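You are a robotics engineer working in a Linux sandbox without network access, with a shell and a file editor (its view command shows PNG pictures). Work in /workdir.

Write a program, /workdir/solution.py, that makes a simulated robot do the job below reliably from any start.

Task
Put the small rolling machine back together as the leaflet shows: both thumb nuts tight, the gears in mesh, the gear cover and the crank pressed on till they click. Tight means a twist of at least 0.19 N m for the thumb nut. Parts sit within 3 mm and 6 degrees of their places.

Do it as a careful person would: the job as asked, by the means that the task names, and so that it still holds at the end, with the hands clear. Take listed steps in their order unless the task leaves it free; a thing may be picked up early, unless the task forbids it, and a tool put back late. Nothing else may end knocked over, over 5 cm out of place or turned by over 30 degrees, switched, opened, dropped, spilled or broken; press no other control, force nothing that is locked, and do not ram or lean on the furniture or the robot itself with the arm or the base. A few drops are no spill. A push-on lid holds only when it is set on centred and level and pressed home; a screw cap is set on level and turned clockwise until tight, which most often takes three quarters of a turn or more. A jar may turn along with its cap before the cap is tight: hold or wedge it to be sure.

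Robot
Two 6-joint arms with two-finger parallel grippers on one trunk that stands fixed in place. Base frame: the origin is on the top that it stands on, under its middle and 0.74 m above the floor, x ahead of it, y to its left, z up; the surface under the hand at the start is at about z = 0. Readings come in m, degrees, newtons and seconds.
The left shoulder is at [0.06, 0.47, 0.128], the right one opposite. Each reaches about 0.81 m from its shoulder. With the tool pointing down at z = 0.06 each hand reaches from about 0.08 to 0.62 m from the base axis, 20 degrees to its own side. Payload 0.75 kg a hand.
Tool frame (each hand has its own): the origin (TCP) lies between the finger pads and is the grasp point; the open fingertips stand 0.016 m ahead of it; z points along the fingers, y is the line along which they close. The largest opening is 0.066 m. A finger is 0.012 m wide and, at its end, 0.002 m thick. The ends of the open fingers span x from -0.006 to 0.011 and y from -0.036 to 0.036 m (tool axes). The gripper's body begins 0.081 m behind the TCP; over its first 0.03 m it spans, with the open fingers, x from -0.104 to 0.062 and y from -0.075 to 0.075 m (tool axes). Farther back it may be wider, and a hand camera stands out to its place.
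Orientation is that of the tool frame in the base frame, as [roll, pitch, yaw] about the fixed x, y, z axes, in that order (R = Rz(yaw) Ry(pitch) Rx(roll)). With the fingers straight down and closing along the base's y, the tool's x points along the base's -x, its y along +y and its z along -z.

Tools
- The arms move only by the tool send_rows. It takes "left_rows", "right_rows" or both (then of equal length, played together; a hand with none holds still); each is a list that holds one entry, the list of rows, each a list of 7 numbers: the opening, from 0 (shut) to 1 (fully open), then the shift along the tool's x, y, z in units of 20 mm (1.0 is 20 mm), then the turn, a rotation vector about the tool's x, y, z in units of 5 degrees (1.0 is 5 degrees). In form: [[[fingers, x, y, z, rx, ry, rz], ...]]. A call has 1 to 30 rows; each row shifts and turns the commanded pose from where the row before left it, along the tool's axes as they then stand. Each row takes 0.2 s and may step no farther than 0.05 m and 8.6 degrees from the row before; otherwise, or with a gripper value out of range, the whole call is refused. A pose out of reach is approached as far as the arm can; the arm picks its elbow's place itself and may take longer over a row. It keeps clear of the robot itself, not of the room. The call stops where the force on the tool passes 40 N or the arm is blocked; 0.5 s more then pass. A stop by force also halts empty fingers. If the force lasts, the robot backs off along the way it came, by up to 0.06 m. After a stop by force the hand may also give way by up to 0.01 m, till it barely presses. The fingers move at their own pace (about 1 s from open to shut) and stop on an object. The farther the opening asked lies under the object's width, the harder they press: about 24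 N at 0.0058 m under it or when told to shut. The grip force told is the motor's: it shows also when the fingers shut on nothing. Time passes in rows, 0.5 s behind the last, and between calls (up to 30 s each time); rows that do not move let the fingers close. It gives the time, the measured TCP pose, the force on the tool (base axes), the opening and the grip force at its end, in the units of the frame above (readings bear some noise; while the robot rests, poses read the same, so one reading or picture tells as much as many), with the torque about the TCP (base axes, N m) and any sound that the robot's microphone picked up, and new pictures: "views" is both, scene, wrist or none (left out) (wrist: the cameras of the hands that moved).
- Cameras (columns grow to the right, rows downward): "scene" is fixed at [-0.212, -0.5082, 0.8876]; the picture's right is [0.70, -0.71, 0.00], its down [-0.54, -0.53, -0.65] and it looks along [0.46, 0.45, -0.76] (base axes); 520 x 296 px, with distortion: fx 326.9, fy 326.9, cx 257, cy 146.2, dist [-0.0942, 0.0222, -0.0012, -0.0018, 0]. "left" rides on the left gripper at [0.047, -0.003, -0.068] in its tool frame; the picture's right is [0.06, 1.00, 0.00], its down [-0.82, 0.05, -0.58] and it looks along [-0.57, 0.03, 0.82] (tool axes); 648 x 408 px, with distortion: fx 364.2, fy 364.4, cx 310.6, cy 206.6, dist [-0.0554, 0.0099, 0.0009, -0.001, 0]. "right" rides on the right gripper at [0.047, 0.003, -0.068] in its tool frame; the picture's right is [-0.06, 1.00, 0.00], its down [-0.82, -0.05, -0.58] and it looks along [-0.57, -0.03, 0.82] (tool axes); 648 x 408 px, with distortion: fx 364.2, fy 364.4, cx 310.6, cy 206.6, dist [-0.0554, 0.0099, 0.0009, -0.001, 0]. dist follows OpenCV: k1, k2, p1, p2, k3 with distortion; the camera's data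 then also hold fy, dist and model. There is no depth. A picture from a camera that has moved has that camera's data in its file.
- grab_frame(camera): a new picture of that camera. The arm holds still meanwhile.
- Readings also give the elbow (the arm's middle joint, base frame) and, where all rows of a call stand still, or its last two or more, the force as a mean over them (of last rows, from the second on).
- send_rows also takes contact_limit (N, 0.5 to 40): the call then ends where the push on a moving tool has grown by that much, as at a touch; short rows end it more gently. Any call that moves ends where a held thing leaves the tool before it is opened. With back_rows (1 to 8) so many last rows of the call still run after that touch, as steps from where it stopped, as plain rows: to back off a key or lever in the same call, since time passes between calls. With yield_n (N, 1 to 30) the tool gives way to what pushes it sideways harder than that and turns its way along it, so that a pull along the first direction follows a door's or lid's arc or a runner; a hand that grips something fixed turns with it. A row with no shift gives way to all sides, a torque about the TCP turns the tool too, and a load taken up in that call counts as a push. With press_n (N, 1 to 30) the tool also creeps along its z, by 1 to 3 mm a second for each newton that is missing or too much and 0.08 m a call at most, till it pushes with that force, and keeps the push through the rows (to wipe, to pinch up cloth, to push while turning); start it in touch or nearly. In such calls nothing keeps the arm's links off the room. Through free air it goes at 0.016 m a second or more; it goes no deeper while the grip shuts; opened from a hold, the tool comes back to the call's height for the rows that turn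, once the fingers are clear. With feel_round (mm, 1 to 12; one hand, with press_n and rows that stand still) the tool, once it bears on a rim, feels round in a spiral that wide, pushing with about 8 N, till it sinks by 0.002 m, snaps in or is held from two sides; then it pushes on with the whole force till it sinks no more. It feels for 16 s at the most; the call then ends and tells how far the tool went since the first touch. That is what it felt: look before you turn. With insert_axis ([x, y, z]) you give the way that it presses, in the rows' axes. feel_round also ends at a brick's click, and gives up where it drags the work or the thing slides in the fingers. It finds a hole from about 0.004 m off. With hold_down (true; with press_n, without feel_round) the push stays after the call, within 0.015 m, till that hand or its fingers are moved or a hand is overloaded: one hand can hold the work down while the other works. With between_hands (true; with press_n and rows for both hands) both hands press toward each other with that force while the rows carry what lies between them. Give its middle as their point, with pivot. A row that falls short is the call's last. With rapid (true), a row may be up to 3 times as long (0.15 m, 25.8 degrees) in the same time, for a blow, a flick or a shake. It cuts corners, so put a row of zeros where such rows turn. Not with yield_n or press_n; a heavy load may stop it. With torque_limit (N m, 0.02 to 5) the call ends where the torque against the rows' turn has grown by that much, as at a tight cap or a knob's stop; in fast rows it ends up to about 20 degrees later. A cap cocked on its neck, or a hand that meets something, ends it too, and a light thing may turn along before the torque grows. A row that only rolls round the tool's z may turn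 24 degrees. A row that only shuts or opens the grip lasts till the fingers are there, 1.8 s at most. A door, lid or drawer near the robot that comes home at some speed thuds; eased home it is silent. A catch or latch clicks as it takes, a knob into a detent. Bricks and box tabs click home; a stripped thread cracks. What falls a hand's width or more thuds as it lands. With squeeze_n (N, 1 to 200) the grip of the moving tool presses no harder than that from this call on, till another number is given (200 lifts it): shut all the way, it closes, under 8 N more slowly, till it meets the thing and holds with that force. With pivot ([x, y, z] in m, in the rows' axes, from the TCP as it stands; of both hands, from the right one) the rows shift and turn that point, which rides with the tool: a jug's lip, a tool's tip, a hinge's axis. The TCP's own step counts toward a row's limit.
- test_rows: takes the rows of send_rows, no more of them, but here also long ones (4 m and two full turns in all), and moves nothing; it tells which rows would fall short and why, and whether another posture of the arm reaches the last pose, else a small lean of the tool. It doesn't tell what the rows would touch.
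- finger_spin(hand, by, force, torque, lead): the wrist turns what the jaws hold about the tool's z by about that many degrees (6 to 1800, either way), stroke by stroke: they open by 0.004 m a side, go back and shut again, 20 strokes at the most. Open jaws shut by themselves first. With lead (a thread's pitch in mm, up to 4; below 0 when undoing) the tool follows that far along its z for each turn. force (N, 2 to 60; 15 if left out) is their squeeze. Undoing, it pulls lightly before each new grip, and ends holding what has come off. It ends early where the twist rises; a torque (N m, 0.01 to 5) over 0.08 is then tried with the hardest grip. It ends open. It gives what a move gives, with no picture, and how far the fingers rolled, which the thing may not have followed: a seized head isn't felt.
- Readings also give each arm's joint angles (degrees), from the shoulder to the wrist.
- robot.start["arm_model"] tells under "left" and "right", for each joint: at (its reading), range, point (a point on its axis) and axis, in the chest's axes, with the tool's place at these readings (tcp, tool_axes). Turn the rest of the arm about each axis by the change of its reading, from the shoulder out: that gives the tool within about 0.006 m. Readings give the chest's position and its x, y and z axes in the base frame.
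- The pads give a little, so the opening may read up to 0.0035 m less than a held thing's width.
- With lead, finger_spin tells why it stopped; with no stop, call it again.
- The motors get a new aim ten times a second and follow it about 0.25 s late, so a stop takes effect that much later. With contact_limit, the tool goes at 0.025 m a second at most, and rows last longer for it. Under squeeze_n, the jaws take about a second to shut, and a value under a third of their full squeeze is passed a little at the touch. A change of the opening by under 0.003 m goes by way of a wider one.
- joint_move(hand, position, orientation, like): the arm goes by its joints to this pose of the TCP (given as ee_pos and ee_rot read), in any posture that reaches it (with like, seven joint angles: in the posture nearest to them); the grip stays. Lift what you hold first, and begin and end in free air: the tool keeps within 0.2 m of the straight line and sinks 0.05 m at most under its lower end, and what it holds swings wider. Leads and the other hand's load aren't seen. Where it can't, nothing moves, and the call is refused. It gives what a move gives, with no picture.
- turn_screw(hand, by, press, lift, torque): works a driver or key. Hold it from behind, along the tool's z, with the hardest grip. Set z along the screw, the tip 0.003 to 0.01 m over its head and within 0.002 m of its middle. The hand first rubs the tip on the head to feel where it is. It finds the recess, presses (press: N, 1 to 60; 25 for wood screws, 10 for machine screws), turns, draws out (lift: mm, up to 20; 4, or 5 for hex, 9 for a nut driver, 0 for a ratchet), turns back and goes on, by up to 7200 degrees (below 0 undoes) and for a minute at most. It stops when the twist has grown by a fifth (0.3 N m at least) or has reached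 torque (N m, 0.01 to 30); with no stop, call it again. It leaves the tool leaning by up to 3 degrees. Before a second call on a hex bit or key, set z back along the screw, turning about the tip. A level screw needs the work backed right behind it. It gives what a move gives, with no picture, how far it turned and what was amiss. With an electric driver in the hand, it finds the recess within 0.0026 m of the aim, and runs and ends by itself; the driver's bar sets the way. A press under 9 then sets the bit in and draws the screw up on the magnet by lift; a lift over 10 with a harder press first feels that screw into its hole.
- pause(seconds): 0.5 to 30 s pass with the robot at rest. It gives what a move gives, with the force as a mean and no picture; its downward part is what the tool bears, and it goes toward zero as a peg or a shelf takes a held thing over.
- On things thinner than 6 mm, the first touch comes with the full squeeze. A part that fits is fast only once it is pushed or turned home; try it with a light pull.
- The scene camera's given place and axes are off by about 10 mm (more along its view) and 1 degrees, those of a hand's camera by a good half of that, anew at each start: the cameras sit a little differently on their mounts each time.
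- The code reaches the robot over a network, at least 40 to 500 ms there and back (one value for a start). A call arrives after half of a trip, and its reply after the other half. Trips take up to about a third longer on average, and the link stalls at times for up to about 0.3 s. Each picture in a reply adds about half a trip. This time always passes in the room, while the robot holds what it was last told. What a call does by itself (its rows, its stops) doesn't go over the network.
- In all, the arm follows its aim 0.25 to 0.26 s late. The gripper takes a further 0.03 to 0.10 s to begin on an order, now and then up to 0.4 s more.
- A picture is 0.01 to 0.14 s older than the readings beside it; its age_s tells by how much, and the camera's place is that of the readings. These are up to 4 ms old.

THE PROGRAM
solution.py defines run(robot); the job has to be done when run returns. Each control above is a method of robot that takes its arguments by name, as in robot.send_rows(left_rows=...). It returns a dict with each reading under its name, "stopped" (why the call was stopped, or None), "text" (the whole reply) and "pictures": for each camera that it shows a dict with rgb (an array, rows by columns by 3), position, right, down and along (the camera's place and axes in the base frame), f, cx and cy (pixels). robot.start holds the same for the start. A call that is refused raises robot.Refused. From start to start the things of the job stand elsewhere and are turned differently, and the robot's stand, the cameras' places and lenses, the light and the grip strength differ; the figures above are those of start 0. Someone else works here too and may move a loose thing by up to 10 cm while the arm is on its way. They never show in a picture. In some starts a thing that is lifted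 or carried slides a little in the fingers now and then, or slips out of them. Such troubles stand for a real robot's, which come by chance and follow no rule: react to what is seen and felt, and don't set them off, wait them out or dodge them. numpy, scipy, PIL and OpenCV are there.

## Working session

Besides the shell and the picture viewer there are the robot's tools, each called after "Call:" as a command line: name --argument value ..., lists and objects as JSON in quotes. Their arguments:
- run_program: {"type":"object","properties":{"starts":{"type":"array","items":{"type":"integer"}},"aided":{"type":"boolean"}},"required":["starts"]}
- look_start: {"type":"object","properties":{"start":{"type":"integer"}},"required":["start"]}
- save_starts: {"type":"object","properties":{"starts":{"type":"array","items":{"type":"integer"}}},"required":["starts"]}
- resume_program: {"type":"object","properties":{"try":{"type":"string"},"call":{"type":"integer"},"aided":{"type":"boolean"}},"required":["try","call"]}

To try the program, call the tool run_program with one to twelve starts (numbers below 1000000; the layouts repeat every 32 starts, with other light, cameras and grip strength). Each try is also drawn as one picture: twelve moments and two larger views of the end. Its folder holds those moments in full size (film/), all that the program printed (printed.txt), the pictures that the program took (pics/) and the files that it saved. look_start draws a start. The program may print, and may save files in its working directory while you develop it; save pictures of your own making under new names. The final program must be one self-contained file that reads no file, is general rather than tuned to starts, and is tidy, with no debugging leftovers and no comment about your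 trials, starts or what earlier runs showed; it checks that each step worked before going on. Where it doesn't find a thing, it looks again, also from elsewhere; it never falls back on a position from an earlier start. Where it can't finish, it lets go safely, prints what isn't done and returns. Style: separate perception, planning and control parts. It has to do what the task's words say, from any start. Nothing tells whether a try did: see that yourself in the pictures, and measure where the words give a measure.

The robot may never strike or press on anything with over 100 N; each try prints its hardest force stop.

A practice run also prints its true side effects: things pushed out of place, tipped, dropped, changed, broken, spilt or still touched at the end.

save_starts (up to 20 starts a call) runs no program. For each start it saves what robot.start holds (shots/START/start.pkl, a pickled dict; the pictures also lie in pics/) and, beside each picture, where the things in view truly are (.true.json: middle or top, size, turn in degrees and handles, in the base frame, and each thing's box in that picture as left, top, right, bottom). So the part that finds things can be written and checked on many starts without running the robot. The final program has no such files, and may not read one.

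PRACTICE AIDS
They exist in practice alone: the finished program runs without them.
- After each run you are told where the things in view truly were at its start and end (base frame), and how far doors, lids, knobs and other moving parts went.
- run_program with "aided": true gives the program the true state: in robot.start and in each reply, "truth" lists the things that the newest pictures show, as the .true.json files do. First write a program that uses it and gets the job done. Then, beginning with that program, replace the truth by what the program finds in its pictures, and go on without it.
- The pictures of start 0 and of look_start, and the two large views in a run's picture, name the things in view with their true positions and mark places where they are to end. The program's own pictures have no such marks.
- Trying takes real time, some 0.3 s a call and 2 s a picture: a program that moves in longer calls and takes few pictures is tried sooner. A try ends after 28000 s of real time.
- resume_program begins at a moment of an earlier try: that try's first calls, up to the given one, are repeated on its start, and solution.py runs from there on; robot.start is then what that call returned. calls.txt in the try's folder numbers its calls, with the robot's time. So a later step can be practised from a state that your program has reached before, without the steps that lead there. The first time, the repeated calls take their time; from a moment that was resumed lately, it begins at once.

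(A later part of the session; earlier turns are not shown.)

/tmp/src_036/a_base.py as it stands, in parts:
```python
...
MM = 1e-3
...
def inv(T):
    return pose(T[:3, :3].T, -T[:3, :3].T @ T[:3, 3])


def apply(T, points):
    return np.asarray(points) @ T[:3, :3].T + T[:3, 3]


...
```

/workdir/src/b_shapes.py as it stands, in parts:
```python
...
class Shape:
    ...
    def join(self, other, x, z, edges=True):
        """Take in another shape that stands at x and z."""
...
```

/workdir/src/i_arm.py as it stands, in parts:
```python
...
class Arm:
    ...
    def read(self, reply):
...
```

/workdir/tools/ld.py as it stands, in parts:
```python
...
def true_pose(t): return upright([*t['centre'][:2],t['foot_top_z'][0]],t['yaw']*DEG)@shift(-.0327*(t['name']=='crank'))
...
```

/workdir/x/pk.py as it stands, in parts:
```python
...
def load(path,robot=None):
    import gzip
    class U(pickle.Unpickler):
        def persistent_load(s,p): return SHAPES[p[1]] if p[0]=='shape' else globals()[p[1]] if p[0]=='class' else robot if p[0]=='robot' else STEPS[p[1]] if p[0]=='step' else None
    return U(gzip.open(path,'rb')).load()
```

```bash
cd /workdir; cat src/b_shapes.py src/e_scan.py; cat x/dev.py x/pk.py x/e10.py tools/build.py tools/sm.py
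```

```text
# ---------------------------------------------------------------------------
# Shapes: what a thing looks like, and the room that it takes
# ---------------------------------------------------------------------------

class Shape:
    """Edges for the camera and solids for hiding and collisions; built in mm.

    An edge's sign is 1 where it is darker on its inner side, -1 where it is
    brighter there, and 0 where that depends on the background.  Turns about z
    by the period change nothing; a round thing has the period 0.
    """

    def __init__(self, name, pitch=1.5, period=2 * np.pi):
        self.name, self.pitch, self.period = name, pitch, period
        self.points, self.tangents, self.signs = np.zeros((0, 3)), np.zeros((0, 3)), np.zeros(0)
        self.flanks, self.cylinders, self.boxes = [], [], []

    def _add(self, points, tangents, sign):
        self.points = np.vstack([self.points, points * MM])
        self.tangents = np.vstack([self.tangents, tangents])
        self.signs = np.r_[self.signs, np.broadcast_to(sign, len(points))]
        return self

    def line(self, a, b, sign=0, pitch=None):
        a, b = np.array(a, float), np.array(b, float)
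        n = max(1, int(norm(b - a) / (pitch or self.pitch)) - 1)
        t = np.arange(1, n + 1)[:, None] / (n + 1)
        return self._add(a + t * (b - a), np.tile(unit(b - a), (n, 1)), sign)

    def frame(self, hx, hy, z, x=0, sign=0, pitch=None):
        corners = [(x - hx, -hy, z), (x + hx, -hy, z), (x + hx, hy, z), (x - hx, hy, z)]
        for a, b in zip(corners, corners[1:] + corners[:1]):
            self.line(a, b, sign, pitch)
        return self

    def ring(self, r, z, x=0, sign=0):
        a = np.linspace(0, 2 * np.pi, max(16, int(2 * np.pi * r / self.pitch)), endpoint=False)
        c, s = np.cos(a), np.sin(a)
        return self._add(np.c_[x + r * c, r * s, z + 0 * a], np.c_[-s, c, 0 * a], sign)

    def flank(self, r, z0, z1, x=0, pitch=None):
        """The two lines along which a cylinder stands out from its background."""
        n = max(2, int((z1 - z0) / (pitch or self.pitch)))
        self.flanks.append((x * MM, r * MM, (z0 + (np.arange(n) + 0.5) * (z1 - z0) / n) * MM))
        return self

    def cylinder(self, r, z0, z1, x=0):
        self.cylinders.append(np.array([x, r, z0, z1]) * MM)
        return self

    def box(self, hx, hy, z0, z1, x=0, y=0):
        self.boxes.append(np.array([[x - hx, y - hy, z0], [x + hx, y + hy, z1]]) * MM)
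        return self

    def join(self, other, x, z, edges=True):
        """Take in another shape that stands at x and z."""
        offset = np.array([x, 0, z]) * MM
        self.cylinders += [c + offset[[0, 1, 2, 2]] for c in other.cylinders]
        self.boxes += [b + offset for b in other.boxes]
        if edges:
            self.flanks += [(fx + offset[0], r, heights + offset[2]) for fx, r, heights in other.flanks]
            self._add((other.points + offset) / MM, other.tangents, other.signs)
        return self

    def edges(self, eye):
        """Points, tangents and signs of the edges as seen from a place in the shape's frame."""
        points, tangents, signs = [self.points], [self.tangents], [self.signs]
        for x, r, heights in self.flanks:
            to_eye = eye[:2] - [x, 0]
            if norm(to_eye) < 1.3 * r:
                continue
            for side in (-1, 1):
                a = np.arctan2(to_eye[1], to_eye[0]) + side * np.arccos(r / norm(to_eye))
                points.append(np.c_[x + r * np.cos(a) + 0 * heights, r * np.sin(a) + 0 * heights, heights])
                tangents.append(np.tile(Z, (len(heights), 1)))
                signs.append(0 * heights)
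        return np.vstack(points), np.vstack(tangents), np.concatenate(signs)

    def hides(self, points, eye, grow):
        """Which points the solids, grown by so much, hide from the eye."""
        ray = eye - points
        ray[np.abs(ray) < 1e-9] = 1e-9
        hidden = np.zeros(len(points), bool)
        for low, high in self.boxes:
            t0, t1 = (low - grow - points) / ray, (high + grow - points) / ray
            enter, leave = np.minimum(t0, t1).max(1), np.maximum(t0, t1).min(1)
            hidden |= np.maximum(enter, 0) < np.minimum(leave, 1)
        for x, r, z0, z1 in self.cylinders:
            p, d = points[:, :2] - [x, 0], ray[:, :2]
            dd = (d * d).sum(1)
            middle = -(p * d).sum(1) / dd
            half = np.sqrt(np.maximum(middle ** 2 - ((p * p).sum(1) - (r + grow) ** 2) / dd, 0))
            t0, t1 = (z0 - grow - points[:, 2]) / ray[:, 2], (z1 + grow - points[:, 2]) / ray[:, 2]
            enter = np.maximum(middle - half, np.minimum(t0, t1))
            leave = np.minimum(middle + half, np.maximum(t0, t1))
            hidden |= np.maximum(enter, 0) < np.minimum(leave, 1)
        return hidden

    def distance(self, points):
        """How far points are from the solids; below 0 inside."""
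        gaps = []
        if self.boxes:
            low, high = np.array(self.boxes).transpose(1, 0, 2)[:, :, None]
            gaps.append(np.maximum(low - points, points - high))
        for x, r, z0, z1 in self.cylinders:
            side = np.hypot(points[:, 0] - x, points[:, 1]) - r
            gaps.append(np.c_[side, np.minimum(side, 0), np.maximum(z0 - points[:, 2], points[:, 2] - z1)][None])
        gaps = np.concatenate(gaps)
        outside = np.maximum(gaps, 0)
        return (np.sqrt(np.einsum("snk,snk->sn", outside, outside)) + np.minimum(gaps.max(2), 0)).min(0)

    @cached_property
    def solid_corners(self):
        a = np.arange(24) * np.pi / 6
        drums = [np.c_[x + r * np.cos(a), r * np.sin(a), np.repeat(ends, 12)] for x, r, *ends in self.cylinders]
        return drums + [np.array(list(itertools.product(*box.T))) for box in self.boxes]

    @cached_property
    def corners(self):
        return np.vstack(self.solid_corners)

    @cached_property
    def bounds(self):
        return np.array([self.corners.min(0), self.corners.max(0)])

    @cached_property
    def skin(self):
        """Points all over the solids."""
        def steps(a, b, pitch):
            return np.linspace(a, b, int((b - a) / pitch) + 2)
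        points = []
        for low, high in self.boxes:
            pitch = max(6 * MM, norm(high - low) / 18)
            grid = np.array(list(itertools.product(*(steps(a, b, pitch) for a, b in zip(low, high)))))
            points.append(grid[np.any(np.isclose(grid, low) | np.isclose(grid, high), 1)])
        for x, r, z0, z1 in self.cylinders:
            pitch = max(6 * MM, r / 2)
            a, z = (v.ravel() for v in np.meshgrid(steps(0, 2 * np.pi, pitch / r)[1:], steps(z0, z1, pitch)))
            points += [np.c_[x + r * np.cos(a), r * np.sin(a), z], [[x, 0, z1]]]
        return np.vstack(points)


@dataclass(eq=False)
class Thing:
    shape: Shape
    pose: np.ndarray

    @property
    def middle(self):
        return apply(self.pose, self.shape.bounds.mean(0))

    @property
    def skin(self):
        return apply(self.pose, self.shape.skin)

    def distance(self, points):
        return self.shape.distance(apply(inv(self.pose), np.atleast_2d(points)))

    def hides(self, points, eye):
        return self.shape.hides(apply(inv(self.pose), points), apply(inv(self.pose), eye), 0.6 * MM)


@lru_cache(None)
def hand_shape(gap):
    """The room that a hand takes with its fingers so many mm apart, in the tool's frame."""
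    shape = Shape("hand")
    slices = [(16, 12, -2, 9.5, 3.5), (12, 7, -4, 10.5, 5.5), (7, 0, -7, 12, 8.5), (0, -8, -10, 14, 11.5),
              (-8, -16, -13, 16, 15), (-16, -24, -16, 18, 18.5), (-24, -34, -20, 22, 23), (-34, -76, -27, 30, 27)]
    for front, back, x0, x1, thick in slices:
        inner = max(0.0, (16 - front) * 0.1)
        for side in (-1, 1):
            shape.box((x1 - x0) / 2, (thick - inner) / 2, back, front, (x0 + x1) / 2, side * (gap + thick + inner) / 2)
    rail, camera, motor = (20, 77, -102, -73), (24, 14, -98, -64, 44), (62, 33, -138, -96, -46)
    return shape.box(*rail).box(34, 55, -102, -83, -4).box(*camera).box(*motor).cylinder(42, -225, -130)


def finger_shape(opening):
    """The outlines that the fingers show to their own camera, in the tool's frame."""
    shape = Shape("fingers", 1.2)
    for side in (1, -1):
        def at(x, y, z):
            return x, side * (y + opening / MM / 2), z
        shape.line(at(-1.2, 0, 16), at(6.5, 0, 16), -side, 1.0)
        shape.line(at(-1.2, 0, 16), at(-25.5, 6.7, -50.3), side, 2.2)
        shape.line(at(8.92, 2.13, 15), at(12.0, 8.87, -0.4), -side, 1.0)
    return shape


# ---------------------------------------------------------------------------
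# Perception: finding things anywhere on the table
# ---------------------------------------------------------------------------

def sheet_of(xs, ys):
    """A grid of points on the table."""
    return np.stack(np.meshgrid(xs, ys, [0.0], indexing="ij"), -1)[:, :, 0]


class Overhead:
    """A picture's edges as they would lie on level planes, to slide outlines over."""

    CELL, LAYER, HALF, MARGIN = 1.5 * MM, 4 * MM, 190, 80

    def __init__(self, picture):
        self.picture = picture
        eye, along = picture.pose[:3, 3], picture.pose[:3, 2]
        self.grid = sheet_of(*(eye + 0.8 * eye[2] * along)[:2, None] + np.arange(-self.HALF, self.HALF) * self.CELL)
        wood, seen = (cv2.blur(image, (101, 101)) for image in picture.colour_at("wood", self.grid))
        self.on_table = wood > 0.2 * seen + 0.02
        self.tone = cv2.GaussianBlur(np.sqrt(picture.light) * 255, (0, 0), 0.5)
        self._layers, self._answers = {}, {}

    def layer(self, level):
        if level not in self._layers:
            points = apply(inv(self.picture.pose), self.grid + level * self.LAYER * Z).astype(np.float32)
            pixels = self.picture.project(points)
            free = cv2.erode(sample(self.picture.free, pixels), np.ones((3, 3))) > 0.99
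            tone = sample(self.tone, pixels)
            gy, gx = cv2.Sobel(tone, -1, 1, 0) / 4, cv2.Sobel(tone, -1, 0, 1) / 4
            self._layers[level] = edge_channels(gx, gy, 1.0), free
        return self._layers[level]

    def answer(self, level, sector, signed):
        """How well each cell fits an edge whose normal lies in a sector of 15 degrees, in hundredths."""
        if (level, sector, signed) not in self._answers:
            channels, free = self.layer(level)
            angle, first = (sector * 15 * DEG, 2) if signed else (sector * 30 * DEG, 0)
            fit = np.float32(np.cos(angle)) * channels[..., first] + np.float32(np.sin(angle)) * channels[..., first + 1]
            fit = cv2.blur(cv2.dilate(100 * fit * np.abs(fit), np.ones((3, 3))), (2, 2), anchor=(0, 0))
            self._answers[level, sector, signed] = np.pad(np.where(free, fit, 25).astype(np.int16), self.MARGIN)
        return self._answers[level, sector, signed]

    def candidates(self, shape, rest, most):
        """(score, pose) where the outline of a thing that rests like this fits best."""
        points, normals, signs = outline(shape, rest)
        middle = (points.min(0) + points.max(0)) / 2 * [1, 1, 0]
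        period = shape.period if lean_of(rest) < DEG else 2 * np.pi
        n = int(period * norm((points - middle)[:, :2]).max() / (4 * MM)) + 1
        size = 2 * self.HALF
        best, turns = np.full((size, size), -9999, np.int16), np.zeros((size, size))
        for yaw in np.arange(n) * period / n:
            cells = np.rint((points - middle) @ rot(-yaw * Z) / [self.CELL, self.CELL, self.LAYER]).astype(int)
            sectors = np.rint((normals + yaw) / (15 * DEG)).astype(int) % np.where(signs, 24, 12)
            total = np.zeros((size, size), np.int16)
            for (i, j, level), sector, sign in zip(cells + [self.MARGIN, self.MARGIN, 0], sectors, signs):
                total += self.answer(level, sector, sign != 0)[i:i + size, j:j + size]
            turns[total > best] = yaw
            best = np.maximum(best, total)
        best, found = best * self.on_table, []
        for _ in range(most):
            i, j = np.unravel_index(best.argmax(), best.shape)
            found.append((best[i, j] / len(points) / 100, upright(self.grid[i, j], turns[i, j]) @ pose(p=-middle) @ rest))
            best[max(i - 10, 0):i + 11, max(j - 10, 0):j + 11] = 0
        return found


def outline(shape, rest, most=64):
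    """Points, directions of the normals and signs of the level edges that a resting thing shows from above."""
    points, tangents, signs = shape.edges(apply(inv(rest), 5 * Z))
    hidden = sum(shape.hides(points, apply(inv(rest), [np.cos(a), np.sin(a), 2]), -0.35 * MM) for a in range(6))
    hidden[len(shape.points):] = 0
    keep = np.flatnonzero((np.abs(tangents @ rest[2, :3]) < 0.3) & (hidden < 2))
    keep = keep[np.unique(np.linspace(0, len(keep) - 1, most).astype(int))]
    tangents = tangents[keep] @ rest[:3, :3].T
    return apply(rest, points[keep]), np.arctan2(-tangents[:, 0], tangents[:, 1]), signs[keep]


def stands_free(picture, thing):
    """Whether a thing is mostly in view, with bare wood round it."""
    if picture.shows(apply(thing.pose, thing.shape.points)).mean() < 0.6:
        return False
    outside = np.ones(picture.free.shape, np.uint8)
    for solid in thing.shape.solid_corners:
        pixels = np.rint(picture.pixels(apply(thing.pose, solid))).astype(np.int32)
        cv2.fillConvexPoly(outside, cv2.convexHull(pixels), 0)
    gap = cv2.distanceTransform(outside, cv2.DIST_L2, 3) * norm(thing.middle - picture.pose[:3, 3]) / picture.focal[0]
    band = (gap > 4 * MM) & (gap < 12 * MM)
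    return picture.colours["wood"][band].sum() > 0.35 * picture.free[band].sum()


def rest_spread(shape, T, across, up=1.5, lean=0.4):
    """The spread of a resting thing whose place is known to so many mm."""
    turn = 0 if shape.period == 0 and lean_of(T) < DEG else 8 if shape is GEAR else 3
    return spread_about(inv(T) @ pose(p=T[:3, 3]), across, across, up, lean, lean, turn)


def sightings(overhead, shape, rest, known=(), rough=False):
    """Fits of the things of one shape that a picture seems to show, apart from known things."""
    picture, fits = overhead.picture, []
    for score, T in overhead.candidates(shape, rest, 2 if shape.corners.max() > 0.03 else 5):
        thing = Thing(shape, T)
        if score < 0.33 or any(other.distance(thing.middle) < 5 * MM for other in known) \
                or not stands_free(picture, thing):
            continue
        spread = rest_spread(shape, T, 4, 10, 3) if rough else rest_spread(shape, T, 2.5)
        guesses = [T, T @ upright((0, 0, 0), np.pi)] if len(shape.flanks) > 1 and shape is not CRANK else [T]
        fits.append(max((locate(picture, shape, guess, spread, known) for guess in guesses), key=lambda f: f.support))
    return [fit for fit in fits if fit.support > 0.62]


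class Search:
    """Gathers the sightings of wanted things from many pictures and weighs them."""

    SURE, LIKELY = 0.55, 0.12

    def __init__(self, wanted, rests, known=()):
        self.wanted, self.rests, self.known = wanted, rests, list(known)
        self.hunches = []

    def add(self, picture):
        overhead, sure = Overhead(picture), self.found(self.SURE)
        for shape in self.missing(self.SURE):
            for rest in self.rests(shape):
                for fit in sightings(overhead, shape, rest, self.known + sure):
                    thing, merit = Thing(shape, fit.pose), fit.support - 0.6
                    quality = merit / norm(thing.middle - picture.pose[:3, 3]) ** 2
                    self.hunches.append((thing, merit, quality))

    def found(self, least=LIKELY):
        """The things that were seen well enough, no two in one place and no more than are wanted."""
        def total(thing):
            return sum(merit for other, merit, _ in self.hunches
                       if other.shape is thing.shape and norm(other.middle - thing.middle) < 15 * MM)

        chosen = []
        for thing, _, quality in sorted(self.hunches, key=lambda hunch: (-round(total(hunch[0]), 6), -hunch[2])):
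            room = sum(other.shape is thing.shape for other in chosen) < self.wanted[thing.shape]
            if room and total(thing) >= least and all(other.distance(thing.middle) > 5 * MM for other in chosen):
                chosen.append(thing)
        return chosen

    def missing(self, least=LIKELY):
        shapes = [thing.shape for thing in self.found(least)]
        return [shape for shape, count in self.wanted.items() if shapes.count(shape) < count]


def rack_guesses(pictures, racked):
    """Likely poses of the rack, from where blue wipers and black tubes stand."""
    cell, margin = 3 * MM, 30
    grid = sheet_of(np.arange(-0.1, 0.65, cell), np.arange(-0.3, 0.7, cell))
    columns = {}
    for shape, colour in ((WIPER, "blue"), (TUBE, "black")):
        hits, seen = np.sum([picture.colour_at(colour, grid + z * Z)
                             for picture in pictures for z in (0.035, 0.065, 0.095, 0.12)], 0)
        columns[shape] = np.pad(cv2.dilate(hits / (seen + 3), np.ones((3, 3))), margin)
    guesses = []
    for yaw in np.arange(0, 360, 2) * DEG:
        total = 0
        for shape, place in racked:
            if shape in columns:
                i, j = np.rint(rot(yaw * Z) @ place * MM / cell).astype(int)[:2] + margin
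                total = total + columns[shape][i:i + grid.shape[0], j:j + grid.shape[1]] * (1 + (shape is WIPER))
        guesses.append((np.max(total), upright(grid.reshape(-1, 3)[np.argmax(total)], yaw)))
    chosen = []
    for _, T in sorted(guesses, key=lambda guess: -guess[0]):
        if all(abs(wrap(yaw_of(T) - yaw_of(other))) > 20 * DEG for other in chosen):
            chosen.append(T)
    return chosen[:3]


class TableMap:
    """Where the pictures have shown bare table, and what follows for wall, leaflets and clutter."""

    CELL = 4 * MM
    XS, YS = np.arange(-0.2, 0.8, CELL), np.arange(-0.8, 0.8, CELL)
    NEAREST_LEAFLET, NEAREST_WALL = 0.41, 0.57

    def __init__(self):
        self.grid = sheet_of(self.XS, self.YS)
        self.wood, self.seen = np.zeros((2,) + self.grid.shape[:2])

    def add(self, picture, things):
        wood, seen = picture.colour_at("wood", self.grid)
        eye = picture.pose[:3, 3]
        seen *= norm(self.grid - eye) < 0.52
        cells = seen > 0
        for thing in things:
            seen[cells] *= ~thing.hides(self.grid[cells], eye)
        self.wood += wood * seen
        self.seen += seen

    def covered(self, things, margin):
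        """The cells under things or within a margin of them."""
        image = np.zeros(self.wood.shape, np.uint8)
        for thing in things:
            cells = (apply(thing.pose, thing.shape.corners)[:, 1::-1] - [self.YS[0], self.XS[0]]) / self.CELL
            cv2.fillConvexPoly(image, cv2.convexHull(np.rint(cells).astype(np.int32)), 1)
        return cv2.distanceTransform(1 - image, cv2.DIST_L2, 3) * self.CELL <= margin

    def clear(self, things):
        """Count the places of these things as table: they are allowed for as things."""
        cells = self.covered(things, 16 * MM)
        self.wood[cells] = self.seen[cells] = 1

    @property
    def bare(self):
        return self.wood > 0.4 * self.seen + 0.3

    def wall(self):
        """How far to the left the table is known to reach."""
        bare = cv2.morphologyEx(self.bare.astype(np.uint8), cv2.MORPH_OPEN, np.ones((5, 5)))
        rows = bare[(self.XS > 0.15) & (self.XS < 0.6)].sum(0) >= 15
        return max(self.NEAREST_WALL, self.YS[rows].max(initial=0))

    def leaflet_front(self):
        """For each y, the x at which a leaflet may begin."""
        bare = cv2.morphologyEx(self.bare.astype(np.uint8), cv2.MORPH_OPEN, np.ones((5, 5)))
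        bare[self.XS < self.NEAREST_LEAFLET] = 1
        blocked = cv2.dilate(bare, np.ones((12, 1)), anchor=(0, 0)) == 0
        blocked[-1] = True
        return self.XS[blocked.argmax(0)]

    def obstacles(self):
        """Points on the leaning leaflets, and over whatever else is not bare table."""
        front = self.leaflet_front()
        foot = np.c_[cv2.erode(front[None], np.ones((1, 3)))[0], self.YS, 0 * front][::3]
        leaflets = [foot + z * np.array([LEAFLET_LEAN, 0, 1]) for z in np.linspace(0, LEAFLET_HEIGHT, 15)]
        strange = cv2.erode(((self.seen > 0.5) & ~self.bare).astype(np.uint8), np.ones((2, 2))) > 0
        strange &= (self.XS[:, None] < front - 0.01) & (self.XS[:, None] > 0.0) & (self.YS < -0.25)
        low = self.grid[::2, ::2][strange[::2, ::2]]
        far = sheet_of(np.arange(0.17, 0.45, 0.025), np.arange(-0.8, -0.42, 0.025)).reshape(-1, 3)
        return np.vstack(leaflets + [low + z * Z for z in (0.015, 0.04)] + [far + z * Z for z in (0.07, 0.115)])

    def free_spots(self, things, radius):
        """Places on bare table with so much room round them."""
        free = (self.bare & ~self.covered(things, 0)).astype(np.uint8)
        room = cv2.distanceTransform(cv2.morphologyEx(free, cv2.MORPH_CLOSE, np.ones((2, 2))), cv2.DIST_L2, 3)
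        return self.grid[::5, ::5][room[::5, ::5] * self.CELL > radius]
import time,os,traceback
cv2.setNumThreads(1)
np.set_printoptions(precision=2,suppress=True,linewidth=220)
LOGF=open('log.txt','w');T0=time.time();TAP=[None];SHOTS=[];VERB=[0]
def say(*a): print(TAP[0].n if TAP[0] else 0,*a,file=LOGF,flush=True)
class Tap:
    def __init__(s,robot): s.r=robot;s.start=robot.start;s.Refused=robot.Refused;s.n=0;s.truth=list(robot.start.get('truth',[]));TAP[0]=s;s.clock=0
    def __getattr__(s,k):
        f=getattr(s.r,k)
        def g(**kw):
            d=f(**kw);s.n+=1;s.clock=d.get('clock',s.clock)
            if d.get('truth'): s.truth=d['truth']
            extra=[l for l in d['text'].split('\n') if not l.startswith(('clock','left_','right_','chest','left joints','right joints','stops so far','hardest press'))]
            if extra: say('   #',k,' | '.join(extra)[:400])
            return d
        return g
def six(D): return np.r_[D[:3,3]/MM,rotvec(D[:3,:3])/DEG]
_send=Arm.send
def send(s,aims,*a,**k):
    q0=s.q;c0=s.aim;r=_send(s,aims,*a,**k)
    if VERB[0]: say('    ',s.side[0],len(aims),'daim',(aims[-1]-c0)/DEG,'dq',(s.q-q0)/DEG,'lead',(s.aim-s.q)/DEG,'p',s.tool[:3,3]/MM,'F',s.force)
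    return r
Arm.send=send
_picture=Arm.picture
def picture(s):
    p=_picture(s);d=s.reply['pictures'][s.side];p.shot=dict(i=len(SHOTS),data={k:v for k,v in d.items() if k!='rgb'},jpg=cv2.imencode('.jpg',p.rgb,[1,96,cv2.IMWRITE_JPEG_SAMPLING_FACTOR,cv2.IMWRITE_JPEG_SAMPLING_FACTOR_444])[1],q=s.q,side=s.side,pose=p.pose,tool=s.tool,opening=s.opening,n=s.robot.n,truth=s.robot.truth,fits=[],tag='');SHOTS.append(p.shot);return p
Arm.picture=picture
_locate=locate;QUIET=('sightings','<genexpr>','fit_mount')
def locate(p,shape,guess,spread,others=()):
    f=_locate(p,shape,guess,spread,others);who=sys._getframe(1).f_code.co_name
    if who=='track': return f
    if hasattr(p,'shot') and who not in QUIET:
        p.shot['fits'].append((key(shape),guess,f.pose,spread,[(key(t.shape),t.pose) for t in others]));p.shot['tag']=who
        say('   loc',p.shot['i'],who,key(shape),round(f.support,2),f.count,six(inv(guess)@f.pose).round(1))
    return f
import sys
def keep(obj,name):
    dump((obj,TAP[0].n,TAP[0].truth),f'state_{TAP[0].n}.gz');say('STATE',name,'clock %.0f wall %.0f cpu %.0f'%(TAP[0].clock,time.time()-T0,time.process_time()))
def finish(): pickle.dump(SHOTS,open('shots.pkl','wb'));say('END clock %.0f wall %.0f cpu %.0f'%(TAP[0].clock,time.time()-T0,time.process_time()))
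def true_pose(t): return upright([*t['centre'][:2],t['foot_top_z'][0]],t['yaw']*DEG)@shift(-.0327*(t['name']=='crank'))
_track=track
def track(p,shape,guess,tight,wide,others=()):
    f=_track(p,shape,guess,tight,wide,others);who=sys._getframe(1).f_code.co_name
    if hasattr(p,'shot'):
        p.shot['fits'].append((key(shape),guess,f.pose,(tight,wide),[(key(t.shape),t.pose) for t in others]));p.shot['tag']=who
        say('   trk',p.shot['i'],who,key(shape),round(f.support,2),f.count,six(inv(guess)@f.pose).round(1))
    return f
import pickle,io,types
def _shapes():
    d={v.name:v for v in list(globals().values()) if isinstance(v,Shape)}
    for k in range(len(STEPS)+1): machine_shape(k).key=f'machine{k}';d[f'machine{k}']=machine_shape(k)
    return d
SHAPES=_shapes()
def key(sh): return getattr(sh,'key',sh.name)
class Pk(pickle.Pickler):
    def persistent_id(s,o):
        if isinstance(o,Shape): return ('shape',key(o)) if key(o) in SHAPES else ('none',0)
        if isinstance(o,type) and globals().get(o.__name__) is o and o.__module__==Shape.__module__: return ('class',o.__name__)
        if type(o).__name__=='Tap': return ('robot',0)
        if isinstance(o,Step): return ('step',[i for i,t in enumerate(STEPS) if t is o][0])
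    def reducer_override(s,o):
        if isinstance(o,Picture): return (object.__new__,(Picture,),{k:(v.astype(np.uint8) if k=='free' else v) for k,v in o.__dict__.items() if k in('size','focal','centre','lens','pose','free','joints')})
        if isinstance(o,Arm): return (object.__new__,(Arm,),o.__dict__|dict(reply={k:v for k,v in o.reply.items() if k!='pictures'}))
        return NotImplemented
def dump(o,path):
    import gzip
    with gzip.open(path,'wb',1) as f: Pk(f).dump(o)
def load(path,robot=None):
    import gzip
    class U(pickle.Unpickler):
        def persistent_load(s,p): return SHAPES[p[1]] if p[0]=='shape' else globals()[p[1]] if p[0]=='class' else robot if p[0]=='robot' else STEPS[p[1]] if p[0]=='step' else None
    return U(gzip.open(path,'rb')).load()
def short_trace():
    e=sys.exc_info();return repr(e[1])+' @ '+' < '.join('%s:%d'%(f.name,f.lineno) for f in traceback.extract_tb(e[2])[::-1])
def run(robot):
    if RESUME:
        job,n,truth=load(RESUME,Tap(robot));TAP[0].n=n
        for a in job.crew.arms: a.read(robot.start)
    else: job=Job(Tap(robot))
    try:
        job.assemble() if RESUME else job.run()
        say('RESULT done')
    except Exception:
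        say('RESULT failed at',job.done,short_trace());keep(job,'failed')
    try: job.stand_clear()
    except Exception: say('CLEAR',short_trace())
    finish()
RESUME=None
import sys,glob
parts=[open(f).read() for f in sorted(glob.glob('/workdir/src/*.py'))]
s=''.join(parts)
if len(sys.argv)==1: s=''.join(l for l in s.splitlines(True) if not l.rstrip().endswith('#dev'))
for extra in sys.argv[1:]: s+='\n\n'+open(f'/workdir/x/{extra}.py').read()
compile(s,'solution.py','exec');open('/workdir/solution.py','w').write(s);print(len(s.splitlines()),'lines')
# compact summary of runs: sm.py 034
import re,sys,glob
for d in sorted(glob.glob('/workdir/runs/%s*'%sys.argv[1])):
    out=[];pe={};st=0
    for l in open(d+'/log.txt'):
        w=l.split()
        if len(w)<2: continue
        def flush():
            global st
            if pe: out.append('p'+','.join('%s:%d'%kv for kv in pe.items() if kv[1]>1)) if max(pe.values())>1 else None;pe.clear()
            if st: out.append('s%d'%st);st=0
        if w[1]=='STATE' and w[2]=='step': flush();out.append('|'+w[3])
        elif w[1]=='PECK': pe[w[2]]=pe.get(w[2],0)+1
        elif w[1]=='stroke' and w[2]!='plans': st+=1
        elif w[1]=='pick': flush();out.append(w[2][0].upper()+('' if w[w.index('tilt')+1] in('0','-0') else w[w.index('tilt')+1]))
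        elif w[1] in('MISSING','DROPPED','FOUND','CLEAR','NOTE'): flush();out.append(w[1]+'@'+w[0] if w[1]!='NOTE' else '<'+' '.join(w[2:])+'@'+w[0]+'>')
        elif w[1]=='CHECK':
            n=[float(x) for x in re.findall(r'-?\d+\.\d*',l)]
            if n[0]<.6 or abs(n[3])>1.5: flush();out.append('chk(%.2f,%.1f)'%(n[0],n[3]))
        elif w[1]=='#' and ('stopped' in l or 'leant' in l or 'thud' in l or 'reach' in l) and 'torque grew' not in l: flush();out.append('#'+('thud' if 'thud' in l else 'leant' if 'leant' in l else 'reach' if 'reach' in l else 'stop')+'@'+w[0])
        elif w[1]=='RESULT': flush();out.append('=> '+' '.join(w[2:])[:200])
        elif w[1]=='END': out.append(' '.join([w[0]]+w[2:]))
    print(d.split('/')[-1],' '.join(out))
```

```bash
cd /workdir; cat tools/ld.py; ls runs | tail -30; python tools/sm.py 037; python tools/sm.py 036
```

```text
import glob,pickle,sys,time,json
exec(''.join(open(f).read() for f in sorted(glob.glob('/workdir/src/*.py'))))
exec(open('/workdir/x/pk.py').read())
def say(*a): pass
def true_pose(t): return upright([*t['centre'][:2],t['foot_top_z'][0]],t['yaw']*DEG)@shift(-.0327*(t['name']=='crank'))
np.set_printoptions(precision=2,suppress=True,linewidth=200)
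def six(D): return np.r_[D[:3,3]/MM,rotvec(D[:3,:3])/DEG]
def pic(s):
    p=Picture(s['data']|(dict(rgb=cv2.imdecode(s['jpg'],1)) if 'jpg' in s else {}));p.pose=s['pose'];p.joints=s['q'];p.mask_fingers(inv(s['tool'])@s['pose'],s['opening']);return p
def draw(p,items,sc=3,half=None,centre=None,others=(),gain=1):
    im=cv2.resize(np.clip(p.rgb[:,:,::-1].astype(float)*gain,0,255).astype(np.uint8),None,fx=sc,fy=sc,interpolation=cv2.INTER_CUBIC);allp=[]
    for k,(sh,T,*o) in enumerate(items):
        pts=visible_edges(p,sh,T,o[0] if o else others)[0]
        if not len(pts): continue
        u=p.pixels(apply(T,pts));ok=p.shows(apply(T,pts));allp.append(u[ok])
        for a in u[ok]: cv2.circle(im,tuple(((a+.5)*sc*8-4).astype(int)),8,[(0,0,255),(0,255,0),(255,0,255),(0,255,255)][k%4],-1,cv2.LINE_AA,3)
    if half:
        c=np.array(centre) if centre is not None else (np.vstack(allp).mean(0) if sum(map(len,allp)) else p.centre);c=(c*sc).astype(int);h=int(half*sc)
        im=np.pad(im,((h,h),(h,h),(0,0)))[c[1]:c[1]+2*h,c[0]:c[0]+2*h]
    return im
def sheet(ims,cols,out):
    h=max(i.shape[0] for i in ims);w=max(i.shape[1] for i in ims);ims=[np.pad(i,((0,h-i.shape[0]),(0,w-i.shape[1]),(0,0))) for i in ims]
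    while len(ims)%cols: ims.append(ims[0]*0)
    cv2.imwrite(out,np.vstack([np.hstack(ims[i:i+cols]) for i in range(0,len(ims),cols)]))
def label(im,t): im=np.ascontiguousarray(im);cv2.putText(im,t,(3,13),0,.45,(0,255,255),1);return im
def dims(build,x0,pics,T0,sig=(2,2,.2,.1,.1,.01),psig=.7,cam=(.4,.4,.4,.1,.1,.1)):
    x=np.array(x0,float);n=len(x);m=len(pics);g=np.zeros(6);c=np.zeros((m,6))
    P=np.r_[np.broadcast_to(psig,n),sigmas(*sig),np.tile(sigmas(*cam),m)]
    f=[locate(p,build(*x),T0,np.diag(sigmas(*sig))) for p in pics];T0=max(f,key=lambda a:a.support*min(a.count,60)).pose
    for it,reach in enumerate((5,4,3,3,2,2,2,1.5,1.5)):
        H=np.diag(P**-2.);b=-np.r_[x-x0,g,c.ravel()]/P**2;sh=build(*x);res=[]
        for i,p in enumerate(pics):
            T=T0@twist(g+c[i]);eye=apply(inv(T),p.pose[:3,3]);pts,tan,sg=sh.edges(eye);ok=~sh.hides(pts,eye,-.35*MM)&p.shows(apply(T,pts))
            if ok.sum()<5: continue
            u,nr,J=linearise(p,T,pts[ok],tan[ok]);off,st=p.find_edges(u,nr,sg[ok],np.full(len(u),float(reach)));A=np.zeros((len(u),len(P)))
            for k in range(n):
                for e in(1e-3,-1e-3):
                    p2=build(*(x+np.eye(n)[k]*e)).edges(eye)[0]
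                    if len(p2)==len(pts): A[:,k]=(J[:,:3]*(p2-pts)[ok]).sum(1)/e;break
            A[:,n:n+6]=J;A[:,n+6+6*i:n+12+6*i]=J;w=st**2/(st**2+14**2)/.3**2/(1+(off/(.5*reach))**2)**2
            H+=A.T@(A*w[:,None]);b+=A.T@(w*off);res.append(np.mean((abs(off)<.9)*np.minimum(st/16,1)))
        d=np.linalg.solve(H,b);x=x+d[:n];g=g+d[n:n+6];c=c+d[n+6:].reshape(m,6)
    print('x',x,'sd',np.sqrt(np.diag(np.linalg.inv(H)))[:n],'sup',np.array(res),'pose',six(T0@twist(g)))
    return build(*x),[T0@twist(g+c[i]) for i in range(m)]

def truths(S):
    T=[]
    for s in S:
        for t in s['truth']:
            if 'centre' in t and not any(u['name']==t['name'] and norm(np.subtract(u['centre'],t['centre']))<.005 for u in T): T.append(t)
    tr={}
    for t in T: tr.setdefault(t['name'],[]).append(upright([*t['centre'][:2],t['foot_top_z'][0]],t['yaw']*DEG)@shift(-.0327*(t['name']=='crank')))
    return tr
031_start12
031_start19
031_start22
031_start24
031_start26
031_start3
031_start31
031_start9
032_start19
032_start3
033_start17
033_start3
034_start17
034_start3
035_start17
036_start17
036_start3
037_start0
037_start1
037_start10
037_start11
037_start2
037_start3
037_start4
037_start5
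037_start6
037_start7
037_start8
037_start9
038_start5
037_start0 
037_start1 |0 L |1 L |2 L12 |3 L12 p26:3 |4 L12 |5 L |6 R-12 p140:3 |7 L12 |8 L24 |9 R chk(0.82,-1.6) s9 |10 L24 chk(0.83,-2.1) s9 |11 L |12 L24 |13 R-12 |14 L => done 749 clock 1550 wall 2176 cpu 102
037_start10 
037_start11 
037_start2 |0 L12 |1 L12 |2 L12 chk(0.59,-0.1) |3 L36 p26:8 => failed at 3 Trouble('a pose is out of reach') @ joints_for:1560 < move:1567 < approach:2054 < look_again:2066 < pass_gate:2089 < run:2034 < set_in:2231 < do:2214 < assemble:2203 < run:2198 < run:2362 213 clock 474 wall 984 cpu 64
037_start3 |0 L |1 L12 |2 L-12 |3 L24 chk(0.93,1.6) |4 L |5 L36 |6 R L24 p140:2 |7 L12 p142:2 |8 L36 |9 L chk(0.92,-1.9) s8 |10 L chk(0.92,-2.3) s8 |11 L |12 L-12 L-12 |13 L24 |14 L => done 714 clock 1405 wall 2038 cpu 100
037_start4 
037_start5 |0 L |1 L |2 L chk(0.56,1.8) |3 L |4 L |5 L |6 L p140:10 |7 L12 p142:5 |8 L36 |9 L chk(0.80,-2.2) s9 |10 L chk(0.84,-2.9) s9 |11 L |12 L12 #stop@660 DROPPED@660 FOUND@668 L-36 L-36 L-36 L-36 L-36 L-36 L-36 L-36 => failed at 12 Trouble('the brass gear could not be picked up') @ fetch:1860 < set_in:2230 < do:2214 < assemble:2203 < run:2198 < run:2362 813 clock 1808 wall 2324 cpu 102
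037_start6 |0 L |1 L |2 L chk(0.57,-0.1) |3 L |4 L |5 L |6 L36 p140:5 |7 L12 |8 R36 L12 |9 L s8 |10 R L s8 |11 L |12 => failed at 12 Trouble('no arm can bring the brass gear to its place') @ fetch:1854 < set_in:2230 < do:2214 < assemble:2203 < run:2198 < run:2362 634 clock 1515 wall 2098 cpu 107
037_start7 |0 L |1 L12 |2 L12 p26:2 chk(0.73,1.5) |3 L24 |4 L |5 L24 |6 L |7 L36 |8 => failed at 8 Trouble('no arm can bring the nylon bush to its place') @ fetch:1854 < set_in:2230 < do:2214 < assemble:2203 < run:2198 < run:2362 341 clock 640 wall 1165 cpu 95
037_start8 
037_start9 |0 L |1 L |2 L-12 |3 L24 |4 L12 => failed at 4 Trouble('the spacer tube is stuck on its way down') @ descend:2080 < press_home:2103 < run:2035 < set_in:2231 < do:2214 < assemble:2203 < run:2198 < run:2362 231 clock 537 wall 1017 cpu 82
036_start17 |0 L |1 L |2 L |3 L chk(0.98,-1.8) |4 L |5 L |6 L-12 p140:10 |7 L-12 |8 L-12 |9 L chk(0.91,-2.5) s8 |10 L chk(0.80,-2.7) s8 |11 MISSING@621 FOUND@627 L-12 |12 L-36 |13 R L |14 L chk(0.74,2.3) => done 766 clock 1363 wall 1047 cpu 41
036_start3 |0 L |1 L-12 |2 L-12 |3 L-24 p26:17 chk(0.79,7.5) L-12 p26:5 chk(0.93,-4.6) |4 L |5 L-24 p156:22 |6 L-24 => failed at 6 Trouble('the machine is not where it was') @ inspect:2028 < run:2015 < set_in:2205 < do:2188 < assemble:2177 < run:2172 < run:2327 550 clock 814 wall 523 cpu 28
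```

```bash
cd /workdir; cat > tools/wip.py <<'E'
# wiper tilts over time from the truth stored with the shots
import pickle,glob,sys,numpy as np
exec(open('/workdir/tools/ld.py').read())
for d in sorted(sum((glob.glob('/workdir/runs/%s*'%a) for a in sys.argv[1:]),[])):
    try: S=pickle.load(open(d+'/shots.pkl','rb'))
    except Exception as e: continue
    last=None;out=[]
    for s in S:
        h=[t for t in s['truth'] if t['name']=='end housing']
        w=[t for t in s['truth'] if 'wiper' in t['name'] and 'centre' in t]
        if not h: continue
        H=true_pose(h[0]);cur=[]
        for t in w:
            p=apply(inv(H),t['centre'])/MM
            if abs(p[1])<8 and abs(p[2]-74)<3: cur.append((round(p[0],1),round(t.get('tilt',0),1)))
        cur=sorted(cur)
        if cur and (last is None or len(cur)>len(last) or (len(cur)==len(last) and max(abs(a[0]-b[0]) for a,b in zip(cur,last))>.5)): out.append('%d:%s'%(s['n'],[(float(a),float(b)) for a,b in cur]));last=cur
    print(d[14:],' '.join(out))
E
python tools/wip.py 033 034 035 036 037; free -m
```

```text
033_start17 
033_start3 
034_start17 196:[(32.1, 0.0)] 258:[(-30.1, 2.0), (32.1, 0.0)] 297:[(-32.1, 0.0), (32.1, 0.0)] 429:[(-33.1, 0.0), (31.1, 0.0)] 437:[(-32.1, 0.0), (35.1, 3.0)]
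034_start3 
036_start17 156:[(32.1, 0.0)] 184:[(-32.1, 0.0), (32.1, 0.0)] 558:[(-32.1, 0.0), (31.1, 0.0)] 567:[(-32.1, 0.0), (32.1, 0.0)] 602:[(-32.0, 0.0), (31.1, 0.0)] 686:[(-33.0, 0.0), (31.0, 0.0)] 736:[(-32.0, 0.0), (31.0, 0.0)]
036_start3 146:[(32.2, 0.0)] 337:[(-33.1, 0.0), (32.2, 0.0)] 522:[(-32.2, 0.0), (33.1, 0.0)]
037_start1 153:[(32.6, 0.0)] 184:[(-31.6, 0.0), (32.6, 0.0)] 223:[(-31.6, 0.0), (31.6, 0.0)] 439:[(-31.4, 0.0), (32.6, 0.0)] 448:[(-31.6, 0.0), (31.6, 0.0)] 458:[(-31.6, 0.0), (32.6, 0.0)] 467:[(-32.6, 0.0), (31.8, 0.0)] 476:[(-31.8, 0.0), (32.6, 0.0)] 564:[(-31.8, 0.0), (31.8, 0.0)] 572:[(-31.6, 0.0), (32.7, 0.0)] 582:[(-31.6, 0.0), (31.8, 0.0)] 592:[(-32.6, 0.0), (31.6, 0.0)]
037_start2 149:[(32.0, 0.0)]
037_start3 145:[(31.3, 0.0)] 170:[(-32.2, 0.0), (31.3, 0.0)] 447:[(-31.4, 0.0), (32.3, 0.0)] 455:[(-32.0, 0.0), (32.0, 0.0)] 483:[(-32.0, 0.0), (31.0, 0.0)]
037_start5 140:[(34.2, 2.0)] 166:[(-31.3, 0.0), (34.2, 2.0)] 200:[(-31.3, 0.0), (32.3, 0.0)] 306:[(-32.3, 0.0), (31.3, 0.0)] 454:[(-31.3, 0.0), (32.3, 0.0)] 462:[(-32.6, 0.0), (31.0, 0.0)] 471:[(-31.3, 0.0), (32.3, 0.0)] 553:[(-32.3, 0.0), (32.0, 0.0)] 579:[(-32.3, 0.0), (31.0, 0.0)] 588:[(-31.3, 0.0), (32.0, 0.0)] 598:[(-32.3, 0.0), (32.0, 0.0)]
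037_start6 146:[(30.1, 2.0)] 172:[(-30.1, 2.0), (30.1, 2.0)] 208:[(-30.1, 2.0), (32.1, 0.0)] 294:[(-32.1, 0.0), (32.1, 0.0)] 442:[(-32.1, 0.0), (31.1, 0.0)] 457:[(-32.1, 0.0), (32.1, 0.0)]
037_start7 159:[(32.0, 0.0)] 187:[(-32.0, 0.0), (32.0, 0.0)]
037_start9 164:[(36.0, 4.0)] 193:[(-32.0, 0.0), (36.0, 4.0)] 223:[(-31.3, 0.0), (36.7, 4.0)]
               total        used        free      shared  buff/cache   available
Mem:            3984         397        3396          13         415        3587
Swap:              0           0           0
```

```bash
cd /workdir; awk '$1>=160' runs/037_start2/log.txt | cut -c1-150 | head -70; grep -n "CHECK blue" runs/037_start*/log.txt | cut -c1-150
```

```text
160    trk 49 see_load blue wiper 0.94 73 [-0.3  0.2  0.9  0.1  0.  -0.1]
160 inspection [ -0.24 -29.74  55.  ] doubt 0.33 n 106 cost 3.18
162    trk 50 see_load blue wiper 0.82 73 [-0.3 -0.   0.2  0.   0.2 -0. ]
162    trk 50 see_machine machine3 0.86 115 [-0.5  0.6 -0.6  0.1  0.5  0.4]
165    hover [-0.13  0.44 29.23  0.03  0.12 -0.05] [ 0.6 -1.   1. ]
166    PECK 26 0 [ 0.03  0.08 27.65  0.03 -0.08 -0.05] [-1.2  1.3  8.7]
169    hover [-0.36  0.44 28.24  0.03  0.02 -0.05] [-0.5  0.4 -0.3]
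170    PECK 26 1 [-1.32  0.79 27.72  0.1   0.32 -0.07] [ 0.3 -2.1 12.7]
173    hover [ 0.63 -0.26 28.83 -0.05 -0.03  0.88] [ 1.1 -1.5 -0.6]
174    PECK 26 2 [-0.41  0.1  27.93  0.11  0.17  0.91] [-0.3  0.2 11. ]
178    hover [ 0.12 -0.3  29.03 -0.05 -0.03 -0.91] [ 0.3 -2.2  1. ]
179    PECK 26 3 [ 1.66 -0.21 26.45  0.02 -0.23 -0.93] [ 0.  -1.2 10.9]
183    trk 51 see_load blue wiper 0.84 73 [-0.1 -0.1  0.4 -0.   0.  -0.1]
183    trk 51 see_machine machine3 0.83 104 [-0.7 -0.2 -0.6  0.   0.4 -0. ]
187    hover [ 0.12 -0.45 30.03 -0.07  0.09  0.1 ] [-0.4  1.1  0.9]
188    PECK 26 4 [ 0.43 -0.06 26.63 -0.    0.09 -0.  ] [-0.7  0.6  8.6]
193    hover [-0.72 -0.42 28.64 -0.07 -0.01 -0.  ] [-0.2 -1.5  0.5]
194    PECK 26 5 [ 0.04  0.66 28.45  0.16  0.29  0.1 ] [-0.2 -0.8 14.1]
196    hover [ 0.58 -0.48 28.44 -0.07 -0.11  0.  ] [-0.8  1.5 -1. ]
197    PECK 26 6 [ 0.59 -1.02 26.19 -0.16  0.09 -0.01] [-0.7 -1.3 12.6]
199    hover [ 0.18  0.61 28.81 -0.31  0.01  0.82] [-0.8  1.9 -0.8]
200    PECK 26 7 [ 0.67  0.26 26.36 -0.08  0.02  1.13] [ 0.4 -0.4  9.7]
204    trk 52 see_load blue wiper 0.84 73 [-1.1 -0.5  0.8 -0.2  0.6 -0. ]
204    trk 52 see_machine machine3 0.82 102 [-0.2  0.1 -0.6  0.   0.5  0. ]
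204 RESULT failed at 3 Trouble('a pose is out of reach') @ joints_for:1560 < move:1567 < approach:2054 < look_again:2066 < pass_gate:2089 < run:2034 <
204 STATE failed clock 451 wall 960 cpu 63
207    trk 53 see_load blue wiper 0.96 73 [-0.1 -0.1 -0.2 -0.   0.  -0. ]
213 END clock 474 wall 984 cpu 64
runs/037_start1/log.txt:75:153 CHECK blue wiper 0.98 [ 0.15  0.1  -0.45 -0.03  0.25 -0.23] turn -0.2
runs/037_start1/log.txt:95:184 CHECK blue wiper 0.63 [ 0.09  0.08 -0.33  0.03 -0.16 -1.96] turn 178.1
runs/037_start2/log.txt:78:149 CHECK blue wiper 0.59 [ 0.12  0.12 -0.15  0.19 -0.32  0.12] turn -179.9
runs/037_start3/log.txt:75:145 CHECK blue wiper 0.72 [ 0.25  0.11 -0.23 -0.42  0.08 -2.16] turn 177.8
runs/037_start3/log.txt:91:170 CHECK blue wiper 0.93 [ 0.26 -0.19  1.59  0.51 -0.56  1.2 ] turn -178.9
runs/037_start5/log.txt:73:140 CHECK blue wiper 0.56 [-0.1  -0.28  1.83 -0.98 -0.84  3.09] turn -176.9
runs/037_start5/log.txt:89:166 CHECK blue wiper 0.94 [ 0.08 -0.07  0.78  0.36 -0.19  0.76] turn 0.7
runs/037_start6/log.txt:77:146 CHECK blue wiper 0.57 [ 0.17 -0.19 -0.05 -0.05  1.82 -2.75] turn 177.1
runs/037_start6/log.txt:93:172 CHECK blue wiper 0.66 [0.17 0.15 0.   0.1  1.81 2.43] turn 2.6
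runs/037_start7/log.txt:79:159 CHECK blue wiper 0.73 [-0.06 -0.04  1.54  0.07 -0.05  1.61] turn -178.3
runs/037_start7/log.txt:95:187 CHECK blue wiper 0.63 [-0.07  0.07 -0.54  0.42 -0.16 -2.12] turn 178.2
runs/037_start9/log.txt:81:164 CHECK blue wiper 0.96 [-0.05 -0.55  0.63 -0.54 -3.29  0.45] turn -179.7
runs/037_start9/log.txt:97:193 CHECK blue wiper 0.95 [ 0.4   0.11  0.77 -0.19  0.06  1.21] turn -178.9
```

```bash
cd /workdir; cat tools/t_insp.py; grep STATE runs/037_start2/log.txt runs/037_start6/log.txt runs/037_start7/log.txt | cut -c1-70 | awk '{print $1,$3,$4,$5}' | tr '\n' ';'
```

```text
exec(open('/workdir/tools/ld.py').read())
def say(*a): print(*a)
job,n,truth=load(sys.argv[1]);crew=job.crew;step=STEPS[job.done];b=job.bench
goal=Berth(b.machine.pose@upright((step.x*MM,0,step.rest*MM),0),step.rise)
f=job.fetcher;t=time.time()
_,arm,part,relay=min((f.plan(p,goal) for p in b.parts if p.shape is step.shape),key=lambda p:p[0])
c,grip=plan_grip(f.space(arm,part),step.shape,f.berth_of(part),relay or goal);print(arm.side,c,np.arcsin(grip[2,0])/DEG,relay and six(relay.pose),time.time()-t)
if not relay:
    arm.load=Thing(step.shape,inv(grip));arm.opening=HANDLING[step.shape].width*MM;b.parts.remove(part)
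    p=arm.last_picture;p.free=np.zeros(p.free.shape,np.float32);p.free[3:-3,3:-3]=1;p.mask_fingers(arm.mount,arm.opening)
    F=Fitting(crew,arm,step,0);list(itertools.islice(plan_inspection(crew.space(arm),arm.preview,b.machine,machine_spread(b.machine,4,1,.3,1.5),np.array([step.x,0,step.gates[-1]])*MM,F.lookout),4));print(time.time()-t)
runs/037_start2/log.txt:72 step 0 long;runs/037_start2/log.txt:97 step 1 short;runs/037_start2/log.txt:123 step 2 blue;runs/037_start2/log.txt:149 step 3 blue;runs/037_start2/log.txt:204 failed clock 451;runs/037_start6/log.txt:65 step 0 long;runs/037_start6/log.txt:92 step 1 short;runs/037_start6/log.txt:121 step 2 blue;runs/037_start6/log.txt:146 step 3 blue;runs/037_start6/log.txt:172 step 4 spacer;runs/037_start6/log.txt:208 step 5 spacer;runs/037_start6/log.txt:247 step 6 side;runs/037_start6/log.txt:306 step 7 nylon;runs/037_start6/log.txt:336 step 8 nylon;runs/037_start6/log.txt:387 step 9 thumb;runs/037_start6/log.txt:478 step 10 thumb;runs/037_start6/log.txt:602 step 11 brass;runs/037_start6/log.txt:633 step 12 brass;runs/037_start6/log.txt:633 failed clock 1510;runs/037_start7/log.txt:67 step 0 long;runs/037_start7/log.txt:94 step 1 short;runs/037_start7/log.txt:120 step 2 blue;runs/037_start7/log.txt:159 step 3 blue;runs/037_start7/log.txt:187 step 4 spacer;runs/037_start7/log.txt:223 step 5 spacer;runs/037_start7/log.txt:260 step 6 side;runs/037_start7/log.txt:306 step 7 nylon;runs/037_start7/log.txt:340 step 8 nylon;runs/037_start7/log.txt:340 failed clock 632;
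```

```bash
cd /workdir; for s in 037_start2/state_149 037_start6/state_633 037_start7/state_340 037_start6/state_247 037_start3/state_170; do ls runs/$s.gz >/dev/null && { echo $s; python tools/t_insp.py runs/$s.gz; }; done
```

```text
037_start2/state_149
plans blue wiper ['2.4', 'inf']
left 2.3811227183590633 36.0 None 0.0779411792755127
inspection [-0.11 50.12 25.  ] doubt 0.28 n 105 cost 2.33
inspection [ -0.24 -29.74  55.  ] doubt 0.33 n 106 cost 3.23
inspection [ -0.11 -79.88  25.  ] doubt 0.59 n 89 cost 3.94
inspection [ -0.11 120.12  25.  ] doubt 0.61 n 54 cost 5.84
0.3314189910888672
037_start6/state_633
plans brass gear ['1.8', '5.9']
left 1.8351253863003563 -24.0 None 0.889793872833252
inspection [0. 0. 0.] doubt 0.28 n 100 cost 1.19
inspection [ 0. 50. -0.] doubt 0.24 n 172 cost 1.63
inspection [ -0. -50.   0.] doubt 0.24 n 181 cost 1.67
inspection [50.01  0.07 25.  ] doubt 0.34 n 96 cost 2.37
1.3456759452819824
037_start7/state_340
plans nylon bush ['1.5', '8.2']
left 1.5128264392436213 12.0 None 1.3632011413574219
inspection [0. 0. 0.] doubt 0.11 n 197 cost 0.44
inspection [ 35.36 -35.36   0.  ] doubt 0.14 n 176 cost 1.18
inspection [-0.02 -0.04 55.  ] doubt 0.13 n 187 cost 1.22
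inspection [ 0. 50.  0.] doubt 0.21 n 128 cost 1.46
1.6902012825012207
037_start6/state_247
plans side plate ['3.4', '5.7', '3.6']
left 3.4232534964324164 36.0 None 0.1358652114868164
inspection [ -0. -50.   0.] doubt 0.19 n 55 cost 2.80
inspection [-0.   50.03 25.  ] doubt 0.19 n 63 cost 2.87
inspection [ -0.   -79.94  55.  ] doubt 0.34 n 42 cost 4.89
inspection [ 120.21 -120.21   -0.  ] doubt 0.91 n 58 cost 7.02
0.3151843547821045
037_start3/state_170
plans spacer tube ['0.1', 'inf']
plans spacer tube ['1.0', 'inf']
left 0.10707237942058512 0.0 None 0.3291897773742676
inspection [ -0. -30.  -0.] doubt 0.36 n 92 cost 1.85
inspection [ 0. 30.  0.] doubt 0.37 n 90 cost 1.89
inspection [-0.1  -0.08 55.  ] doubt 0.35 n 88 cost 2.19
inspection [ -0.1  -50.08  55.  ] doubt 0.40 n 90 cost 2.97
0.5205681324005127
```

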